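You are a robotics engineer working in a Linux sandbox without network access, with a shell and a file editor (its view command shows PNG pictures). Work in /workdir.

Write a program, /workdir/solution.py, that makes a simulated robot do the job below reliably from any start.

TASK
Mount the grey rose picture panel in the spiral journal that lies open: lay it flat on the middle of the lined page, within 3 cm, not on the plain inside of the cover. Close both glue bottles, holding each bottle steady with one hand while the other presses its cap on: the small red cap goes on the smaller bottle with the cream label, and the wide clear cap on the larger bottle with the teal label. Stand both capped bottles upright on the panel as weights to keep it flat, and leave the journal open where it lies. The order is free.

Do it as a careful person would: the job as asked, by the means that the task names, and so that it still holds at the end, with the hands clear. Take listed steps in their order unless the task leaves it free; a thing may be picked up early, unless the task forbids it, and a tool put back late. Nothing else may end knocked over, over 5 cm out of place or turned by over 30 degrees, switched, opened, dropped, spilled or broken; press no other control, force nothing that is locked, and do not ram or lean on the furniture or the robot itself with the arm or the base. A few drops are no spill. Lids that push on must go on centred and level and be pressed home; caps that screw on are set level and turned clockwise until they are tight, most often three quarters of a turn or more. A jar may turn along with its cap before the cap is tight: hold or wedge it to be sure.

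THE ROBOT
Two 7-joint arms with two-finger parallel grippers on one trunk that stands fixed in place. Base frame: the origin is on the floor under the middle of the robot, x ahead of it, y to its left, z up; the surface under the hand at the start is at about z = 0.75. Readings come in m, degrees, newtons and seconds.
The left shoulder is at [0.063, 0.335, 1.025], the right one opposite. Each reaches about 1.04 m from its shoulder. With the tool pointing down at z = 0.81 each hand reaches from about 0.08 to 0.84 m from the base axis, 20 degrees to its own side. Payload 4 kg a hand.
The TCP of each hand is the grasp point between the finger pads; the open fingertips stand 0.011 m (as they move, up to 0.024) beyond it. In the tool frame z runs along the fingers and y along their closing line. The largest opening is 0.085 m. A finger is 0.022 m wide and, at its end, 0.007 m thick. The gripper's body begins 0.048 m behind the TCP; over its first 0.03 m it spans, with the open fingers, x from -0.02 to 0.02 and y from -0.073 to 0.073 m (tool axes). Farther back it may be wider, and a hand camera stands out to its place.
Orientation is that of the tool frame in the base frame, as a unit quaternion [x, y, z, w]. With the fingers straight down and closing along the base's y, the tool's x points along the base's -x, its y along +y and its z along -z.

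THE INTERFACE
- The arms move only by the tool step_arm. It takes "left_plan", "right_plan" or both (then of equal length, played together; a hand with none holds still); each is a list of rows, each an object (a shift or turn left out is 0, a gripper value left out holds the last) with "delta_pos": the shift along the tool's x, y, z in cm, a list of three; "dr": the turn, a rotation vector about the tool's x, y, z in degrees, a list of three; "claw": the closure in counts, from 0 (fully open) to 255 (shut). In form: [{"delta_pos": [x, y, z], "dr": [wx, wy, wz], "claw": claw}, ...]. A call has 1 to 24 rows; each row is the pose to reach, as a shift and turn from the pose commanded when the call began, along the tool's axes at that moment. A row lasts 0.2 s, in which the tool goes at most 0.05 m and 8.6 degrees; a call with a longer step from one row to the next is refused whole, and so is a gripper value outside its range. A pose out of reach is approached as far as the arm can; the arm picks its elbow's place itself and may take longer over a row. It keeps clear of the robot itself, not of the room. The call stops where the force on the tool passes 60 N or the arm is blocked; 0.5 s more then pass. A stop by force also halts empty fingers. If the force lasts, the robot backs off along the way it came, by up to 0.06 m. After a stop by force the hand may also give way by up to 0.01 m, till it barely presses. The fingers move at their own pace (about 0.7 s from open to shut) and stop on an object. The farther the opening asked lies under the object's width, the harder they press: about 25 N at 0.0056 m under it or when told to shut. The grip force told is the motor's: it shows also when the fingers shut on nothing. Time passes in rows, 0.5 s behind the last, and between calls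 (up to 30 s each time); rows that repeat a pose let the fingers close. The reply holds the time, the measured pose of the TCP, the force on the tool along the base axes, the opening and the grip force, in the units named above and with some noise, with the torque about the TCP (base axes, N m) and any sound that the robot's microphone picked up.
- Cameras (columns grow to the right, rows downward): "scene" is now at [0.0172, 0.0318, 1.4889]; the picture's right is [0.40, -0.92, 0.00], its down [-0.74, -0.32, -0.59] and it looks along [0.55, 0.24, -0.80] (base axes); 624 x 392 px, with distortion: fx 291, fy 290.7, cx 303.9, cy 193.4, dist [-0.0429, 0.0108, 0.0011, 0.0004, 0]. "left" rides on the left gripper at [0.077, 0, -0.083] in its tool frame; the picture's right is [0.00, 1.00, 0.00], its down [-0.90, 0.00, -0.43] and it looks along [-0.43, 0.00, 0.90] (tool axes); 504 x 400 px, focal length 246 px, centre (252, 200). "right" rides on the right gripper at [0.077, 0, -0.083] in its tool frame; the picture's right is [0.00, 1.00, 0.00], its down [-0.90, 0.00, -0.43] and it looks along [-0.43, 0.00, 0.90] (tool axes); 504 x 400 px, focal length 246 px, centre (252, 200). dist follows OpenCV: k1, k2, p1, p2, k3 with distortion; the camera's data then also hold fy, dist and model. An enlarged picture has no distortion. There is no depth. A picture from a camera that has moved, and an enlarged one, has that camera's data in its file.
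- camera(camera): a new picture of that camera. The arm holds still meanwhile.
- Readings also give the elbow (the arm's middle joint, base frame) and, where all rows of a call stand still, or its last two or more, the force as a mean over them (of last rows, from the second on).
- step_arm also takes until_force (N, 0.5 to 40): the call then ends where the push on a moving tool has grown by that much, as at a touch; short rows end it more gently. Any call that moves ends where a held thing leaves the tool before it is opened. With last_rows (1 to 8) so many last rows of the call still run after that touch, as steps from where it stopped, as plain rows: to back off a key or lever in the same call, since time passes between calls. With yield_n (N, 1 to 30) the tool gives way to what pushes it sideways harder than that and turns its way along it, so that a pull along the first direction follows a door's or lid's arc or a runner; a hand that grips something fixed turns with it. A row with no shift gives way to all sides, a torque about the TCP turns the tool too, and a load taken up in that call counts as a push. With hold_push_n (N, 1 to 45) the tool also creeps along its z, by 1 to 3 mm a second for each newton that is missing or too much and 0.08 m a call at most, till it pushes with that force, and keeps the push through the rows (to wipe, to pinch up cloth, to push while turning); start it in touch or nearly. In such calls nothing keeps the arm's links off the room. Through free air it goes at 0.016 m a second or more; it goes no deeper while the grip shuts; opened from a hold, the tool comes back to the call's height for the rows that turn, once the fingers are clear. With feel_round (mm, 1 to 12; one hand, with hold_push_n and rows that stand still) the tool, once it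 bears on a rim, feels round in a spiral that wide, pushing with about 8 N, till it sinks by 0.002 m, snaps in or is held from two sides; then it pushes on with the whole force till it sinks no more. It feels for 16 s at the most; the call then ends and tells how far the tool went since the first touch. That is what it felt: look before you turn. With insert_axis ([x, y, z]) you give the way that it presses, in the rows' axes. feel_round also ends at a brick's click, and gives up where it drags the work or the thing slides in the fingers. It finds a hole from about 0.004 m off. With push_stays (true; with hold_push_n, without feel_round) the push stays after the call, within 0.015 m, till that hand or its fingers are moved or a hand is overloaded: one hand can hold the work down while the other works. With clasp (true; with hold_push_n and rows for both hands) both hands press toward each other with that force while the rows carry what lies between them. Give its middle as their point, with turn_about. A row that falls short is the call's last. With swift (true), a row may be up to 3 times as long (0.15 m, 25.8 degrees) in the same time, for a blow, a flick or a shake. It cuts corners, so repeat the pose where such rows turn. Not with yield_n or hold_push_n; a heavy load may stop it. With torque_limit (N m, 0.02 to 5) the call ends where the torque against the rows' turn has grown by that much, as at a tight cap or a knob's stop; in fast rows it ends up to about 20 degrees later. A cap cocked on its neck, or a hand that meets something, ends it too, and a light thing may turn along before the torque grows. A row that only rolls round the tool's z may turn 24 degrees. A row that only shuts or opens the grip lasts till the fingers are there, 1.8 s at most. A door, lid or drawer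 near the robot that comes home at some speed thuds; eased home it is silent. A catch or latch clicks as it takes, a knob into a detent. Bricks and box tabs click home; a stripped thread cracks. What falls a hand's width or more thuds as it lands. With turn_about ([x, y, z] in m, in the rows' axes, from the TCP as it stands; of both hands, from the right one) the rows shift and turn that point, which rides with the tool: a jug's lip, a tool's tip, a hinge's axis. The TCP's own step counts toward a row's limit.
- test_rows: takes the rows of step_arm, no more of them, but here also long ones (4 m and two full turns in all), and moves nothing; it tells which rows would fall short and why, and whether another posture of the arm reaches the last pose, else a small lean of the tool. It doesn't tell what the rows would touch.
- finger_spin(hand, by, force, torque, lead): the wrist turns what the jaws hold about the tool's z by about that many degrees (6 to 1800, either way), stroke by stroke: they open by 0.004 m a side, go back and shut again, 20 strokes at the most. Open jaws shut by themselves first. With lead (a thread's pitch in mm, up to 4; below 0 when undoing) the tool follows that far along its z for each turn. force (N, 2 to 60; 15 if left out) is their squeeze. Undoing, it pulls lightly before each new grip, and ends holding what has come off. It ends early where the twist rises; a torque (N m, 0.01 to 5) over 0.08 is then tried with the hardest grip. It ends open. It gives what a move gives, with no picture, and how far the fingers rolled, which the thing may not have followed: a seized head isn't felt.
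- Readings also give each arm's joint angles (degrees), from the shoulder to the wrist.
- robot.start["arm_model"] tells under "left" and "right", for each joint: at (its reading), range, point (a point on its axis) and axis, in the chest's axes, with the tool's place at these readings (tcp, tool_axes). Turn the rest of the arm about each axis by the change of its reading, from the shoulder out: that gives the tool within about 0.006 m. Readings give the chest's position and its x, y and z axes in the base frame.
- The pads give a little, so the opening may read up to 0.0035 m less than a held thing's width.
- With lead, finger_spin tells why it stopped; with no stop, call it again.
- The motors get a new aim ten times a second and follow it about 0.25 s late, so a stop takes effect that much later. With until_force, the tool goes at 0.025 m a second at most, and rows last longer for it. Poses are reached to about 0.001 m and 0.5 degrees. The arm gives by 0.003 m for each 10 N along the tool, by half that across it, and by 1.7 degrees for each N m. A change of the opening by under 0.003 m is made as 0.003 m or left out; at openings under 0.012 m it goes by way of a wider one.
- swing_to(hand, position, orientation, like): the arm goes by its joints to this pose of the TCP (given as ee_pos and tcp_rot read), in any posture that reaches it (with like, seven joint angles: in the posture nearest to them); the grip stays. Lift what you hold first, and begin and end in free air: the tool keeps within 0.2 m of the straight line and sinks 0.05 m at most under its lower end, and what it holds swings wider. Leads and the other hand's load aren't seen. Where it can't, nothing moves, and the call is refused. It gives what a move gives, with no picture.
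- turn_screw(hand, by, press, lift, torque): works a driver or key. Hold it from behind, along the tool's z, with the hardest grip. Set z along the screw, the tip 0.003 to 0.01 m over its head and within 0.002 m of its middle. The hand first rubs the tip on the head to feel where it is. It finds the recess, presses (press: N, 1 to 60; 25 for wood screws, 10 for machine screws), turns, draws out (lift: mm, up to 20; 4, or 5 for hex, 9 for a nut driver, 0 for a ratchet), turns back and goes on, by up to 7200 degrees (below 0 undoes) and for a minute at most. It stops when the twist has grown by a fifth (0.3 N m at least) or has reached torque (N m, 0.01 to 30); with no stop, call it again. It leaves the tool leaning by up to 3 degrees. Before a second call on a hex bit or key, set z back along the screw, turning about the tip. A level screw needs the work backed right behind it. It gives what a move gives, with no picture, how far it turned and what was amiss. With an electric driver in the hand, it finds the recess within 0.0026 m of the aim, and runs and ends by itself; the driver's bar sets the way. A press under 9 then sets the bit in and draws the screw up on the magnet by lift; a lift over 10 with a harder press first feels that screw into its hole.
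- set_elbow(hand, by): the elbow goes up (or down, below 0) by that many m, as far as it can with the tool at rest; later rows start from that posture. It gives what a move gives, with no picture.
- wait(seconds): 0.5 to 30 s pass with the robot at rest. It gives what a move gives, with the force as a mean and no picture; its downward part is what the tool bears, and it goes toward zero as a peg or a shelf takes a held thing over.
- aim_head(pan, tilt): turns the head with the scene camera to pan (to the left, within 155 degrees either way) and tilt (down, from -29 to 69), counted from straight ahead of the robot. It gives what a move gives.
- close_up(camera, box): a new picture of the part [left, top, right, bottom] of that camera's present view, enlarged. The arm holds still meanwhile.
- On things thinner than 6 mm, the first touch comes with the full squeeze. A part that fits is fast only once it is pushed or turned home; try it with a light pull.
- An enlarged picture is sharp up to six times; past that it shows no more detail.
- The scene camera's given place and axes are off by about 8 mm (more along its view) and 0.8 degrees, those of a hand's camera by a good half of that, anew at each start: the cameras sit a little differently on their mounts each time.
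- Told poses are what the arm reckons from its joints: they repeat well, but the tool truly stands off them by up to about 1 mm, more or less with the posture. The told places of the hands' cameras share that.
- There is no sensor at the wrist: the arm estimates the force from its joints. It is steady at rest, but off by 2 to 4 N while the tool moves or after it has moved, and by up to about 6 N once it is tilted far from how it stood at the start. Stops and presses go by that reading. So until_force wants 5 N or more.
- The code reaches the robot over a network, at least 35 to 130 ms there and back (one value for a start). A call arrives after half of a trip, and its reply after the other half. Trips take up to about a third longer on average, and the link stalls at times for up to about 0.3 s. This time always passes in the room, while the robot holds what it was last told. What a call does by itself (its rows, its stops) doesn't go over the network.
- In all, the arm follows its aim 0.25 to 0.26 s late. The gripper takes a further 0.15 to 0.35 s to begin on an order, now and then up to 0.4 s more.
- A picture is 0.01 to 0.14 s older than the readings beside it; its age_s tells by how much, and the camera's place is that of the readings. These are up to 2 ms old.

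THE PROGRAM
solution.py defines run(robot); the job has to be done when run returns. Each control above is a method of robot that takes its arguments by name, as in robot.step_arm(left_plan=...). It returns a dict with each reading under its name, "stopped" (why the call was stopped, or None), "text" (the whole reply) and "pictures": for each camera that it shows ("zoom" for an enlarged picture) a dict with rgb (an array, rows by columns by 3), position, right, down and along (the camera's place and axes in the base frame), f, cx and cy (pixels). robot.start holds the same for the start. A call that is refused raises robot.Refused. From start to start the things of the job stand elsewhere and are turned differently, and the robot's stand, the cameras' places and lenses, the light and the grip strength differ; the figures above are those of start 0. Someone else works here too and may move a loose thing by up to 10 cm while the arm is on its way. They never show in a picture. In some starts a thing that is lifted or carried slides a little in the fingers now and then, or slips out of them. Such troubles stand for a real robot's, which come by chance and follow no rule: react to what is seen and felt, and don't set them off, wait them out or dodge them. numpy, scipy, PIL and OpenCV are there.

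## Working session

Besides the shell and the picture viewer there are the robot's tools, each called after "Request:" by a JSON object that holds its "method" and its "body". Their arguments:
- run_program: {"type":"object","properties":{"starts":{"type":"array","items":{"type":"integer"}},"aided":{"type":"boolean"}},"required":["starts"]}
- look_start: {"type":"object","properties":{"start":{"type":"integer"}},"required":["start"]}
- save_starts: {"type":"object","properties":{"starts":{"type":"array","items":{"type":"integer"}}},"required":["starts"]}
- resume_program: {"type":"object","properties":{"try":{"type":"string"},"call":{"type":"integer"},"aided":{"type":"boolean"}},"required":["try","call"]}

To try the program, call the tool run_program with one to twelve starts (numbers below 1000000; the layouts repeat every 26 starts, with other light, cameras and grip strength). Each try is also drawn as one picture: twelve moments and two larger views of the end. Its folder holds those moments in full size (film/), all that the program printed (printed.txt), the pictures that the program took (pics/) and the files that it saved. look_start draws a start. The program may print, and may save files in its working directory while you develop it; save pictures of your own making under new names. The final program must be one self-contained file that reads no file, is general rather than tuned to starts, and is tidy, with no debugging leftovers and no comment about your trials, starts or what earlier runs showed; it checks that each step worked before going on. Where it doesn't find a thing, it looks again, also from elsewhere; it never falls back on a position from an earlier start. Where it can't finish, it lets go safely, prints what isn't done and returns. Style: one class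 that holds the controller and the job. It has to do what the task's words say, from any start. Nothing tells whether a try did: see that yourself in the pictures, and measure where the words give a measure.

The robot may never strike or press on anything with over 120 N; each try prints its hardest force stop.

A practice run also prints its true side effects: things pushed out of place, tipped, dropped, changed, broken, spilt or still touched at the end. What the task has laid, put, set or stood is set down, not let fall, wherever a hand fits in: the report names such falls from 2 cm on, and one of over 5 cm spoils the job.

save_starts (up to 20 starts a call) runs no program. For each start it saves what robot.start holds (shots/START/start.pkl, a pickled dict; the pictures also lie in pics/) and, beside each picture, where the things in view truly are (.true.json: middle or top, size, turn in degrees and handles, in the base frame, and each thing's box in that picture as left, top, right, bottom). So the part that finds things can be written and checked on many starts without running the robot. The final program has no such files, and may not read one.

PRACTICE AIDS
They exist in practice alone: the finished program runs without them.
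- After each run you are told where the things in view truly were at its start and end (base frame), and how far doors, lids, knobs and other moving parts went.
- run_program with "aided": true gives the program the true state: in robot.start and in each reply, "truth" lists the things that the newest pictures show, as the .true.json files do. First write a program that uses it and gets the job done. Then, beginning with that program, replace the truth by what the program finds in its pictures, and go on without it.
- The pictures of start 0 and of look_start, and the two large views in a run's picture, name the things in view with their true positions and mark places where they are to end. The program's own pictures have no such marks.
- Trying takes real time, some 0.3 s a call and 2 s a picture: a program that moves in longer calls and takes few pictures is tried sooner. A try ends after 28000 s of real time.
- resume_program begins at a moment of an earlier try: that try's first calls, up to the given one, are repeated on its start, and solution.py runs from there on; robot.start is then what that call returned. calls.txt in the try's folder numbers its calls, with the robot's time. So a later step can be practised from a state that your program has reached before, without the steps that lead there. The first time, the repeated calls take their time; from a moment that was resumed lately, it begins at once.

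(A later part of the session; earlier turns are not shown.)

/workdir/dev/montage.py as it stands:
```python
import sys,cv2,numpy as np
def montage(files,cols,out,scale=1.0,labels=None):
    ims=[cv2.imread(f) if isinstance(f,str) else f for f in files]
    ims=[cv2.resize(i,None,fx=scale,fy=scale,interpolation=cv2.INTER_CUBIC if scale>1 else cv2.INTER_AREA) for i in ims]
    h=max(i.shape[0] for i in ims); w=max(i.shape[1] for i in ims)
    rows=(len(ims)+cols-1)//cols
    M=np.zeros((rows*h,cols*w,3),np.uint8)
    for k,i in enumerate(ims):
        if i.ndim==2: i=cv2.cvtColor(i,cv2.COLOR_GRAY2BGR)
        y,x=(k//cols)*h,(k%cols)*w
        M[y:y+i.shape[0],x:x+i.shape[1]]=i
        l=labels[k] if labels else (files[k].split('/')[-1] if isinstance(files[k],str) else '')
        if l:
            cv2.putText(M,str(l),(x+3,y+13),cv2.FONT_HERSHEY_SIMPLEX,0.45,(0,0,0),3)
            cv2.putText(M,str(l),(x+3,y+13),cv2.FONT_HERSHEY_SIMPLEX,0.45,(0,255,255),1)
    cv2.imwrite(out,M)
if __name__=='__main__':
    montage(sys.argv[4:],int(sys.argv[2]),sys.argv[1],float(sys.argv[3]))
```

```bash
cd /workdir; sed -E 's/ +/ /g; s/stopped in row/SIR/; s/; the commanded pose is now the measured one//; s/step_ //' runs/011_start0/log.txt | cut -c1-210 | grep -v "^ " | head -170
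```

```text
[1 t3] left [0.515 0.359 1.03 ] q [-42 36 -68 82 33 84 -49] F [-0.3, 0.5, 0.5] gap 0.0853 
[1 t3] right [ 0.444 -0.12 1.065] q [ 70 26 64 83 -23 85 34] F [0.4, -0.8, 1.0] gap 0.0853 
[2 t4] left [0.459 0.4 1.079] q [-58 33 -81 84 32 90 -22] F [-1.0, 0.5, 0.4] gap 0.0853 
[3 t6] right [ 0.46 -0.4 1.08] q [ 40 24 75 87 -23 87 35] F [-0.9, -0.7, 0.1] gap 0.0853 
[4 t8] left [0.379 0.22 1.089] q [-44 20 -85 93 20 85 -42] F [-0.7, 3.4, 2.0] gap 0.0853 
[4 t8] right [ 0.38 -0.22 1.089] q [ 92 16 94 96 -16 85 3] F [0.9, -0.8, -0.8] gap 0.0853 
[7 t9] left [0.481 0.22 1.091] q [-42 20 -80 94 32 70 -44] F [-1.2, 0.6, 2.2] gap 0.0853 
[7 t9] right [ 0.48 -0.22 1.091] q [ 88 18 91 97 -19 66 6] F [-1.5, -0.8, 0.5] gap 0.0853 
[10 t11] left [0.6 0.219 1.089] q [-30 25 -68 92 48 57 -50] F [-1.1, 0.8, 2.7] gap 0.0853 
[10 t11] right [ 0.601 -0.221 1.09 ] q [ 70 24 78 95 -32 49 14] F [0.4, -0.8, -0.5] gap 0.0853 
[12 t11] == checkpoint survey
[12 t11] edge 0.074 0.986
[12 t11] edge 0.048 0.993
[12 t11] lamp 1.0
[12 t11] page 0.673 [0.135 1.931] 0.974
[12 t11] room [ 0.285 -0.375] [0.985 0.165 0.76 ] [0.41 0.301 0.766] 78.274
[12 t11] panel [ 0.486 -0.063 0.751] 0.707 0.975
[12 t11] tacky bottle [0.657 0.12 0.75 ] 0.833 0.812 0.878 0.003
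[12 t11] tacky bottle [0.612 0.252 0.75 ] 0.472 0.563 1.0 1.0
[12 t11] tacky bottle [0.852 0.072 0.75 ] 0.452 0.361 0.0 0.0
[12 t11] tacky bottle [0.699 0.24 0.75 ] 0.435 0.546 0.995 1.0
[12 t11] paper bottle [0.846 0.075 0.75 ] 0.918 0.984 0.0 0.0
[12 t11] paper bottle [ 0.987 -0.027 0.75 ] 0.783 0.52 0.148 0.897
[12 t11] paper bottle [0.522 0.153 0.75 ] 0.548 0.405 0.0 0.0
[12 t11] paper bottle [0.654 0.126 0.75 ] 0.525 0.468 0.966 0.035
[12 t11] clear [0.523 0.151 0.75 ] 0.932 0.899
[12 t11] clear [ 0.589 -0.153 0.75 ] 0.513 0.464
[12 t11] clear [0.845 0.075 0.75 ] 0.473 0.637
[12 t11] clear [ 0.599 -0.011 0.75 ] 0.411 0.474
[12 t11] red [0.815 0.228 0.758] [ 0.194 -0.981 -0. ] 391 1.0 0.506
[12 t11] red [0.815 0.228 0.758] [-0.194 0.981 0. ] 391 0.95 0.48
[12 t11] red [0.818 0.227 0.758] [-0.066 0.998 -0. ] 499 1.0 0.374
[12 t11] red [0.818 0.227 0.758] [ 0.066 -0.998 0. ] 499 1.0 0.374
[13 t19] left [0.461 0.401 1.079] q [-58 31 -79 84 30 88 -20] F [1.0, 0.3, 1.2] gap 0.0853 
[13 t19] right [ 0.46 -0.399 1.079] q [ 40 22 73 88 -21 86 33] F [-0.1, -0.4, -0.5] gap 0.0853 
[13 t19] survey panel [ 0.486 -0.062 0.749] tacky bottle [0.656 0.12 0.748] paper bottle [0.847 0.074 0.749] clear cap [0.522 0.152 0.747] red cap [0.812 0.241 0.76 ]
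[13 t19] == checkpoint step
[14 t20] right [ 0.459 -0.399 1.079] q [ 40 22 73 88 -21 86 33] F [-0.1, -0.9, -0.4] gap 0.066 
[15 t20] way right 3
[16 t24] right [0.487 0.01 0.949] q [ 74 60 88 75 -60 96 -88] F [-0.3, -0.8, 0.4] gap 0.0664 
[17 t25] right [0.486 0.012 0.937] q [ 74 60 88 76 -61 94 -87] F [1.1, -2.1, 1.0] gap 0.066 
[18 t25] panel [ 0.484 -0.064 0.751] 0.797 1.0
[19 t25] way right 4
[20 t26] right [0.485 0.012 0.949] q [ 74 60 88 75 -60 95 -88] F [1.3, -1.6, -0.2] gap 0.0664 
[21 t27] right [0.484 0.009 0.949] q [ 74 59 88 76 -60 95 -87] F [0.8, -0.2, 0.7] gap 0.0664 
[22 t28] right [0.483 0.008 0.798] q [ 74 71 81 86 -70 83 -82] F [-0.8, -0.1, 0.3] gap 0.0664 
[23 t29] right [0.483 0.009 0.776] q [ 74 73 79 87 -72 81 -81] F [-0.2, -1.3, 0.9] gap 0.066 
[24 t31] right [0.483 0.009 0.767] q [ 74 73 78 87 -72 80 -81] F [-0.4, -1.2, 2.1] gap 0.066 SIR 5 (right hand): the force on the tool changed by as much as was asked; the commanded pose now lies on the row's l
[25 t32] right [0.485 0.009 0.768] q [ 74 73 78 87 -72 80 -81] F [0.5, -1.3, 4.2] gap 0.0612 
[26 t38] right [ 0.427 -0.28 0.767] q [ 54 62 76 123 -72 64 -29] F [0.3, 1.3, 7.5] gap 0.0668 
[27 t39] right [ 0.424 -0.292 0.767] q [ 52 62 76 123 -72 64 -26] F [0.4, 3.0, 6.2] gap 0.0664 
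[28 t40] right [ 0.424 -0.287 0.784] q [ 54 60 78 123 -69 65 -29] F [-0.2, -0.5, -1.1] gap 0.066 
[29 t41] right [ 0.424 -0.272 0.968] q [ 66 45 99 108 -45 83 -46] F [-1.1, -1.1, 0.1] gap 0.066 
[30 t41] panel [ 0.471 -0.359 0.751] 0.827 1.0
[30 t41] overhang 0.036
[30 t41] == checkpoint pushed
[31 t43] right [ 0.424 -0.272 0.968] q [ 66 45 99 108 -45 83 -46] F [-1.2, -1.1, -0.1] gap 0.0281 
[32 t43] way right 3
[33 t46] right [ 0.461 -0.495 0.964] q [-22 45 42 82 -50 107 66] F [-1.9, -0.8, -0.1] gap 0.0281 
[34 t47] right [ 0.462 -0.495 0.859] q [-24 54 38 87 -53 96 73] F [-0.4, -0.4, 1.6] gap 0.0281 
[35 t49] right [ 0.464 -0.465 0.752] q [-48 90 4 58 -52 113 68] F [-2.0, -2.2, 2.0] gap 0.0281 
[36 t50] right [ 0.468 -0.415 0.75 ] q [-49 89 -5 68 -47 103 69] F [-0.9, -1.1, 1.9] gap 0.0281 
[37 t51] right [ 0.468 -0.415 0.75 ] q [-49 88 -5 68 -47 103 69] F [-1.0, -0.9, 2.8] gap 0.0012 
[37 t51] grip panel 1.2 [-3.74 -3.848 56.126]
[38 t52] right [ 0.468 -0.416 0.78 ] q [-49 85 -6 71 -47 103 68] F [-0.6, -0.1, 0.9] gap 0.0012 
[39 t54] right [ 0.468 -0.415 0.856] q [-44 47 2 105 -53 71 68] F [-0.3, -1.9, 0.9] gap 0.0012 
[40 t54] way right 3
[41 t59] right [ 0.432 -0.075 0.856] q [-11 46 -15 116 -65 50 66] F [-1.0, -2.4, 0.6] gap 0.0012 
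[42 t63] right [0.401 0.263 0.856] q [ 46 47 -11 108 -161 28 93] F [-0.3, -1.8, 0.6] gap 0.0012 
[43 t64] right [0.401 0.263 0.829] q [ 47 50 -9 108 -161 33 94] F [-0.7, -1.4, 2.5] gap 0.0012 
[44 t66] right [0.401 0.263 0.828] q [ 48 50 -9 108 -161 33 94] F [-0.4, -1.6, 1.8] gap 0.0168 
[45 t67] right [0.398 0.253 0.797] q [ 49 54 -7 110 -162 38 95] F [-1.2, -2.4, 1.5] gap 0.0168 
[46 t70] right [0.391 0.223 0.797] q [ 46 53 -8 115 -160 41 96] F [0.0, -1.2, 1.3] gap 0.0168 
[47 t71] right [0.392 0.222 0.847] q [ 45 46 -9 116 -158 35 93] F [-1.2, -0.5, -0.1] gap 0.0168 
[48 t71] way right 3
[49 t72] right [0.392 0.222 0.96 ] q [ 38 32 -19 112 -152 17 85] F [-0.2, -1.2, -0.2] gap 0.0168 
[50 t76] right [ 0.46 -0.4 1.081] q [ -58 42 -95 84 -138 -98 148] F [-0.5, 0.7, -0.1] gap 0.0168 
[51 t86] swing right [ 0.46 -0.4 1.081] q [-10 13 0 85 0 82 10] F [-0.7, -0.1, -0.7] gap 0.0168 
[52 t88] right [ 0.46 -0.4 1.081] q [-10 13 0 85 0 82 10] F [-0.8, -0.1, -0.7] gap 0.0848 
[53 t90] left [0.379 0.219 1.09 ] q [-44 18 -83 93 18 85 -40] F [0.6, 1.4, 1.9] gap 0.0853 
[53 t90] right [ 0.38 -0.22 1.089] q [ 8 4 -12 94 1 82 -20] F [-0.1, -1.7, 0.2] gap 0.0848 
[56 t91] left [0.481 0.221 1.09 ] q [-41 18 -78 94 30 69 -42] F [-0.8, 0.7, 1.7] gap 0.0853 
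[56 t91] right [ 0.48 -0.22 1.091] q [ 8 5 -11 96 8 62 -22] F [-1.3, -1.3, -1.4] gap 0.0848 
[59 t93] left [0.6 0.22 1.09] q [-30 24 -67 92 47 56 -49] F [-1.2, 0.0, 2.7] gap 0.0853 
[59 t93] right [ 0.6 -0.22 1.089] q [ 9 13 -9 93 15 45 -25] F [-0.4, -0.3, -0.1] gap 0.0848 
[61 t93] == checkpoint survey
[61 t93] panel [0.411 0.308 0.767] 0.572 0.907
[61 t93] tacky bottle [0.657 0.12 0.75 ] 0.845 0.847 0.881 0.003
[61 t93] tacky bottle [0.354 0.261 0.75 ] 0.506 0.439 0.0 0.0
[61 t93] tacky bottle [0.612 0.288 0.75 ] 0.493 0.39 1.0 1.0
[61 t93] tacky bottle [0.612 0.252 0.75 ] 0.461 0.553 1.0 1.0
[61 t93] paper bottle [0.846 0.075 0.75 ] 0.92 0.944 0.0 0.0
[61 t93] paper bottle [ 0.987 -0.027 0.75 ] 0.819 0.542 0.148 0.899
[61 t93] paper bottle [0.522 0.153 0.75 ] 0.624 0.402 0.0 0.0
[61 t93] paper bottle [0.648 0.126 0.75 ] 0.536 0.446 0.96 0.006
[61 t93] clear [0.523 0.151 0.75 ] 0.965 0.971
[61 t93] clear [ 0.587 -0.153 0.75 ] 0.502 0.462
[61 t93] clear [0.843 0.077 0.75 ] 0.485 0.736
[61 t93] clear [0.627 0.437 0.75 ] 0.48 0.696
[61 t93] red [0.814 0.228 0.758] [ 0.194 -0.981 -0. ] 389 1.0 0.506
[61 t93] red [0.814 0.228 0.758] [-0.194 0.981 0. ] 389 0.944 0.478
[61 t93] red [0.817 0.229 0.758] [-0.047 0.999 -0. ] 492 1.0 0.374
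[61 t93] red [0.817 0.229 0.758] [ 0.047 -0.999 0. ] 492 1.0 0.374
[62 t99] left [0.46 0.4 1.08] q [-57 29 -76 84 28 88 -18] F [1.4, 0.8, 0.3] gap 0.0853 
[62 t99] right [ 0.461 -0.401 1.081] q [-13 13 -3 85 1 81 10] F [0.3, 0.0, 0.9] gap 0.0848 
[62 t99] survey panel [0.412 0.308 0.77 ] tacky bottle [0.655 0.12 0.749] paper bottle [0.846 0.075 0.749] clear cap [0.522 0.152 0.748] red cap [0.812 0.242 0.76 ]
[62 t99] == checkpoint step
[63 t100] right [ 0.461 -0.401 1.08 ] q [-13 13 -3 85 1 81 10] F [0.4, -0.6, 0.8] gap 0.07 
[64 t100] way right 3
[65 t104] right [0.606 0.036 0.965] q [-26 71 -77 111 -22 -19 92] F [-0.5, -1.6, 1.8] gap 0.07 
[66 t105] right [0.607 0.038 0.843] q [-25 91 -74 110 -8 -24 96] F [-1.5, -0.2, 1.2] gap 0.07 
[67 t105] again tacky bottle [ 0.044 -1.062 0.852] 0.615
[68 t106] right [0.635 0.084 0.825] q [-18 92 -73 101 -7 -23 95] F [-1.7, -1.3, 1.2] gap 0.07 
[69 t106] again tacky bottle [-0.564 -0.857 -0.036] 0.564
[70 t108] right [0.653 0.116 0.81 ] q [-13 94 -72 94 -6 -22 94] F [-0.3, -0.7, 0.6] gap 0.07 
[71 t110] right [0.654 0.116 0.81 ] q [-13 94 -72 94 -6 -22 94] F [-0.3, -0.6, 0.6] gap 0.0413 
[71 t110] grip tacky bottle 41.3 [-56.383 -0.37 23.287]
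[71 t110] station [0.541 0.025 0.75 ] 55
[72 t111] right [0.653 0.116 0.831] q [-13 91 -73 95 -10 -22 96] F [-1.1, -2.7, -0.2] gap 0.0413 
[73 t111] way right 2
[74 t113] right [0.539 0.022 0.831] q [-26 96 -73 125 -2 -46 95] F [-0.1, -1.3, 0.3] gap 0.0413 
[75 t114] right [0.539 0.023 0.831] q [-26 96 -73 125 -2 -46 94] F [0.3, -2.1, 1.4] gap 0.0413 SIR 3 (right hand): the force on the tool changed by as much as was asked; the commanded pose now lies on the row's
[75 t114] down tacky bottle [-0.835 0.896 19.969]
[76 t115] right [0.539 0.023 0.831] q [-26 96 -73 125 -2 -46 94] F [0.3, -1.8, 1.2] gap 0.0492 
[77 t117] right [0.539 0.023 0.831] q [-26 96 -73 125 -2 -46 94] F [0.4, -2.0, 1.1] gap 0.0413 
[77 t117] == checkpoint held
[78 t118] left [0.46 0.4 1.08] q [-56 29 -75 84 28 88 -18] F [-1.7, 1.0, 1.9] gap 0.0348 
[79 t118] way left 3
[80 t121] left [0.522 0.153 0.954] q [ -8 38 -50 83 30 72 -90] F [0.3, 1.0, 0.9] gap 0.0348 
[81 t122] left [0.521 0.153 0.89 ] q [ -6 43 -47 89 34 64 -94] F [-0.4, 2.4, 2.7] gap 0.0348 
[82 t122] again clear cap [-1.488 0.181 3.55 ] 1.0
[83 t124] left [0.521 0.151 0.833] q [ -4 47 -43 92 37 56 -96] F [-0.5, 0.8, 2.8] gap 0.0348 
[84 t124] again clear cap [-0.265 -0.182 -0.966] 0.873
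[85 t125] left [0.519 0.152 0.791] q [ -3 50 -41 95 40 50 -99] F [-0.5, 0.7, 3.2] gap 0.0348 
[86 t127] left [0.52 0.152 0.792] q [ -3 50 -41 95 40 50 -99] F [-1.0, 2.1, 5.3] gap 0.0136 
[86 t127] grip clear cap 13.6 [ 0.325 -0.234 41.92 ]
[87 t128] left [0.52 0.152 0.822] q [ -4 47 -42 94 38 54 -97] F [0.5, 0.6, -0.5] gap 0.0136 
[88 t128] way left 4
[89 t130] left [0.52 0.152 0.978] q [ -8 37 -50 81 28 75 -90] F [0.6, 2.1, 1.1] gap 0.0136 
[90 t132] left [0.54 0.025 0.977] q [ 13 45 -43 63 30 82 -106] F [-1.4, 1.2, 0.4] gap 0.0136 
[91 t133] left [0.54 0.026 0.954] q [ 12 46 -44 66 31 79 -107] F [1.0, 1.0, 2.3] gap 0.0136 
[92 t135] left [0.54 0.026 0.93 ] q [ 12 47 -43 69 31 75 -108] F [-0.1, 0.1, 1.9] gap 0.0136 
[94 t135] == checkpoint sight
[94 t135] cap [ 0.449 -0.548 -5.307] [ 3.27 -0.727] 0.301
[94 t135] bottle [2.117 3.449 0.072] 0.246
[95 t136] left [0.54 0.025 0.93 ] q [ 12 47 -43 68 31 76 -108] F [-1.8, 1.0, 2.0] gap 0.0128 
[96 t137] left [0.539 0.025 0.91 ] q [ 12 48 -42 71 31 72 -109] F [-0.2, 1.7, 4.4] gap 0.0136 
[98 t137] == checkpoint sight
[98 t137] cap [ 2.258 3.5 -2.972] [-1.798 -6.429] 0.249
[98 t137] bottle [ 2.075 4.072 -0.635] 0.306
[99 t138] left [0.541 0.028 0.91 ] q [ 12 48 -42 71 32 72 -109] F [-1.0, -2.1, 6.5] gap 0.0136 
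[99 t138] == checkpoint aligned
[100 t139] left [0.541 0.028 0.909] q [ 12 48 -42 71 32 72 -108] F [-0.5, 0.6, 2.4] gap 0.0136 SIR 3 (left hand): the force on the tool changed by as much as was asked; the commanded pose now lies on the row's 
[100 t139] touch [ -0.319 -1.305 117.53 ]
[101 t142] left [0.542 0.03 0.897] q [ 12 48 -41 72 32 70 -108] F [-0.2, 1.4, 3.0] gap 0.0136 the left tool went since the first touch: [0.0002, 0.0001, -0.0009] | heard: snap | SIR 4 (left hand): it sank and b
[101 t142] press [ 0.528 0.298 105.01 ] [-0.2 1.4 3. ]
[102 t143] left [0.542 0.03 0.896] q [ 12 48 -41 72 32 70 -108] F [-0.1, 0.8, 2.3] gap 0.0256 
[103 t145] left [0.542 0.029 0.967] q [ 13 44 -41 65 28 79 -105] F [-0.1, 1.4, 0.6] gap 0.0256 
[104 t145] way left 2
[105 t147] left [0.46 0.402 1.081] q [-56 27 -72 84 26 87 -15] F [-0.4, -0.3, -0.1] gap 0.0256 
[106 t149] left [0.46 0.401 1.08 ] q [-55 27 -71 84 26 87 -15] F [-0.5, -0.4, 0.2] gap 0.0853 
[106 t149] == checkpoint capped
[107 t150] right [0.538 0.023 0.865] q [-25 91 -76 126 -7 -46 93] F [-1.2, -1.7, -1.6] gap 0.0413 
[108 t150] way right 2
[109 t154] right [0.448 0.317 0.848] q [ 14 93 -78 99 -12 -43 94] F [-1.0, -3.8, 4.2] gap 0.0413 
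[110 t155] right [0.448 0.317 0.848] q [ 14 92 -77 99 -12 -43 94] F [-0.3, -3.1, 1.5] gap 0.0413 SIR 3 (right hand): the force on the tool changed by as much as was asked; the commanded pose now lies on the row
[110 t155] down tacky bottle [ 2.361 4.062 -3.75 ]
[111 t156] right [0.447 0.317 0.848] q [ 14 93 -77 99 -12 -43 94] F [-0.6, -2.8, 1.3] gap 0.0536 
[112 t158] right [0.424 0.255 0.871] q [ 7 90 -78 112 -12 -49 92] F [-0.5, 0.3, 1.6] gap 0.0536 
[113 t158] way right 3
```

```bash
cd /workdir && cat > dev/lg.sh <<'EOF'
#!/bin/bash
# lg.sh TRY [from] [to]  : compact log
sed -E 's/ +/ /g; s/\[ /[/g; s/ \]/]/g; s/stopped in row ([0-9]+) \([a-z]+ hand\)/SIR\1/; s/; the commanded pose (is now the measured one|now lies.*)//; s/step_ //; s/the force on the tool changed by as much as was asked/touch/' /workdir/runs/$1/log.txt | awk -v a=${2:-0} -v b=${3:-9999} '{n=substr($1,2)+0} /^\[/{k=(n>=a&&n<=b)} k' | cut -c1-${4:-230}
EOF
chmod +x dev/lg.sh; dev/lg.sh 011_start0 113 999 400 | grep -v "^ "; echo; dev/lg.sh 011_start5 0 7;  dev/lg.sh 011_start5 30 50 | grep -v "^ "
```

```text
[113 t158] way right 3
[114 t159] right [0.424 0.255 0.965] q [7 77 -83 112 -26 -46 93] F [-1.0, -0.4, -0.1] gap 0.0536 
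[115 t163] right [0.461 -0.4 1.079] q [-55 49 -104 84 -131 -104 141] F [-0.9, -0.2, -0.3] gap 0.0536 
[115 t163] ~~~~~~~~~^^^^^^^^^^^^^^^^^^^^^^^^^^^^^^^^^^^^^^^^^^^^^^^^^^^^^^^^^^^^^^^^^^^^^
Refused: it found no way there; nothing moved

[115 t163] == checkpoint trouble

[1 t3] left [0.47 0.273 1.085] q [143 -21 118 84 19 85 26] F [0.3, -1.6, -1.6] gap 0.0851 
[1 t3] right [0.531 -0.114 1.014] q [52 36 52 73 -28 84 35] F [-0.7, 1.7, -0.6] gap 0.0851 
[2 t5] left [0.46 0.401 1.08] q [131 -17 131 86 12 82 0] F [1.1, -1.0, 0.0] gap 0.0851 
[3 t7] right [0.459 -0.4 1.081] q [38 21 70 87 -20 86 32] F [-1.5, 1.6, 0.1] gap 0.0851 
[4 t14] swing left [0.461 0.4 1.08] q [-10 13 0 85 0 82 10] F [0.3, -0.7, 0.8] gap 0.0851 
[5 t16] left [0.381 0.22 1.09] q [8 4 -12 94 1 82 -20] F [-0.9, 1.4, 1.1] gap 0.0851 
[5 t16] right [0.381 -0.22 1.09] q [88 7 79 96 -7 82 -8] F [0.0, -0.3, 0.5] gap 0.0851 
[30 t49] right [0.472 -0.279 0.967] q [58 42 87 100 -43 81 -53] F [1.1, 0.1, 1.1] gap 0.0655 
[31 t49] panel [0.434 -0.364 0.751] 0.852 1.0
[31 t49] overhang 0.038
[31 t49] == checkpoint pushed
[32 t51] right [0.472 -0.279 0.967] q [57 42 87 100 -43 81 -53] F [1.4, -0.7, 1.5] gap 0.0288 
[33 t51] way right 3
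[34 t54] right [0.428 -0.501 0.964] q [-29 42 33 85 -43 102 67] F [-0.6, 2.9, -0.2] gap 0.0288 
[35 t55] right [0.428 -0.502 0.861] q [-30 51 32 90 -46 92 75] F [0.6, 1.2, 2.3] gap 0.0288 
[36 t57] right [0.43 -0.471 0.75] q [-51 90 2 62 -47 112 71] F [0.7, 2.2, 0.3] gap 0.0288 
[37 t58] right [0.433 -0.421 0.75] q [-50 88 -3 71 -45 104 73] F [-0.4, -0.2, 0.4] gap 0.0288 
[38 t60] right [0.433 -0.421 0.751] q [-50 88 -3 71 -45 104 73] F [-0.4, 0.0, 1.5] gap 0.0013 
[38 t60] grip panel 1.3 [-1.008 -3.391 56.636]
[39 t61] right [0.433 -0.422 0.78] q [-50 84 -3 74 -45 104 72] F [0.5, 2.0, 0.3] gap 0.0013 
[40 t63] right [0.433 -0.421 0.857] q [-43 47 6 104 -48 76 69] F [0.1, 0.6, -0.2] gap 0.0013 
[41 t63] way right 2
[42 t65] right [0.436 -0.272 0.857] q [-32 42 -2 122 -63 60 73] F [-0.2, 0.5, -0.8] gap 0.0 SIR8: the held thing left the tool
[42 t65] ~~~~~~~~~~~~~~^^
<run_path>.Trouble: SIR8: the held thing left the tool

[42 t65] == checkpoint trouble
```

View /workdir/runs/011_start0/film.png

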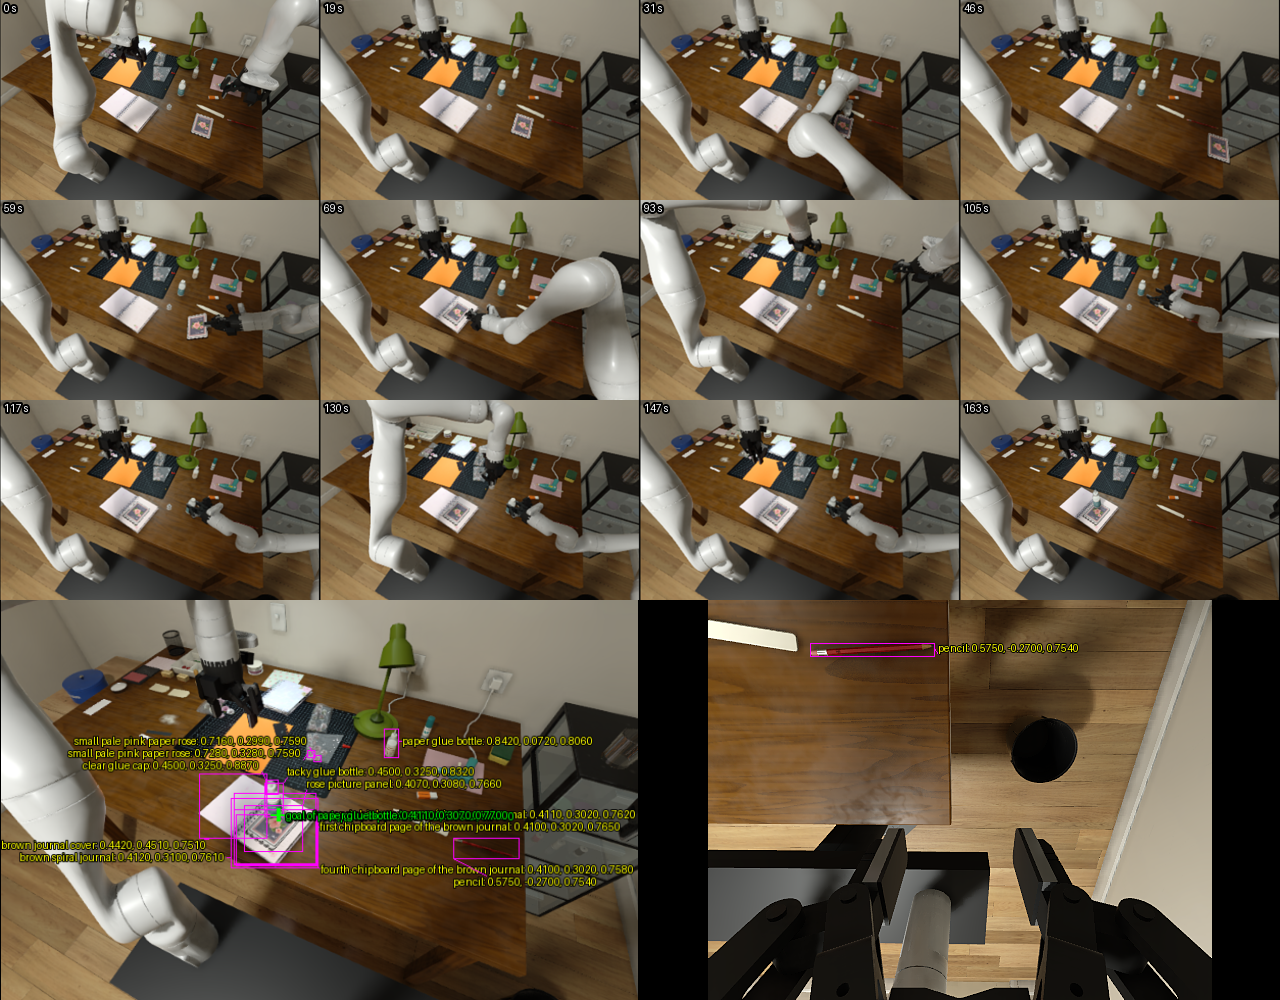

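```bash
cd /workdir && ls runs/011_start0/pics | grep png | tr '\n' ' ' && python3 dev/montage.py v/m.png 4 0.7 runs/011_start0/pics/*zoom*.png
```

```text
000_left.png 000_right.png 000_scene.png 006_left.png 007_right.png 009_left.png 010_right.png 012_left.png 013_right.png 021_right.png 035_right.png 066_left.png 067_right.png 069_left.png 070_right.png 073_left.png 074_right.png 082_zoom.png 084_zoom.png 099_zoom.png 102_zoom.png 112_zoom.png 113_zoom.png 116_zoom.png 117_zoom.png 
```

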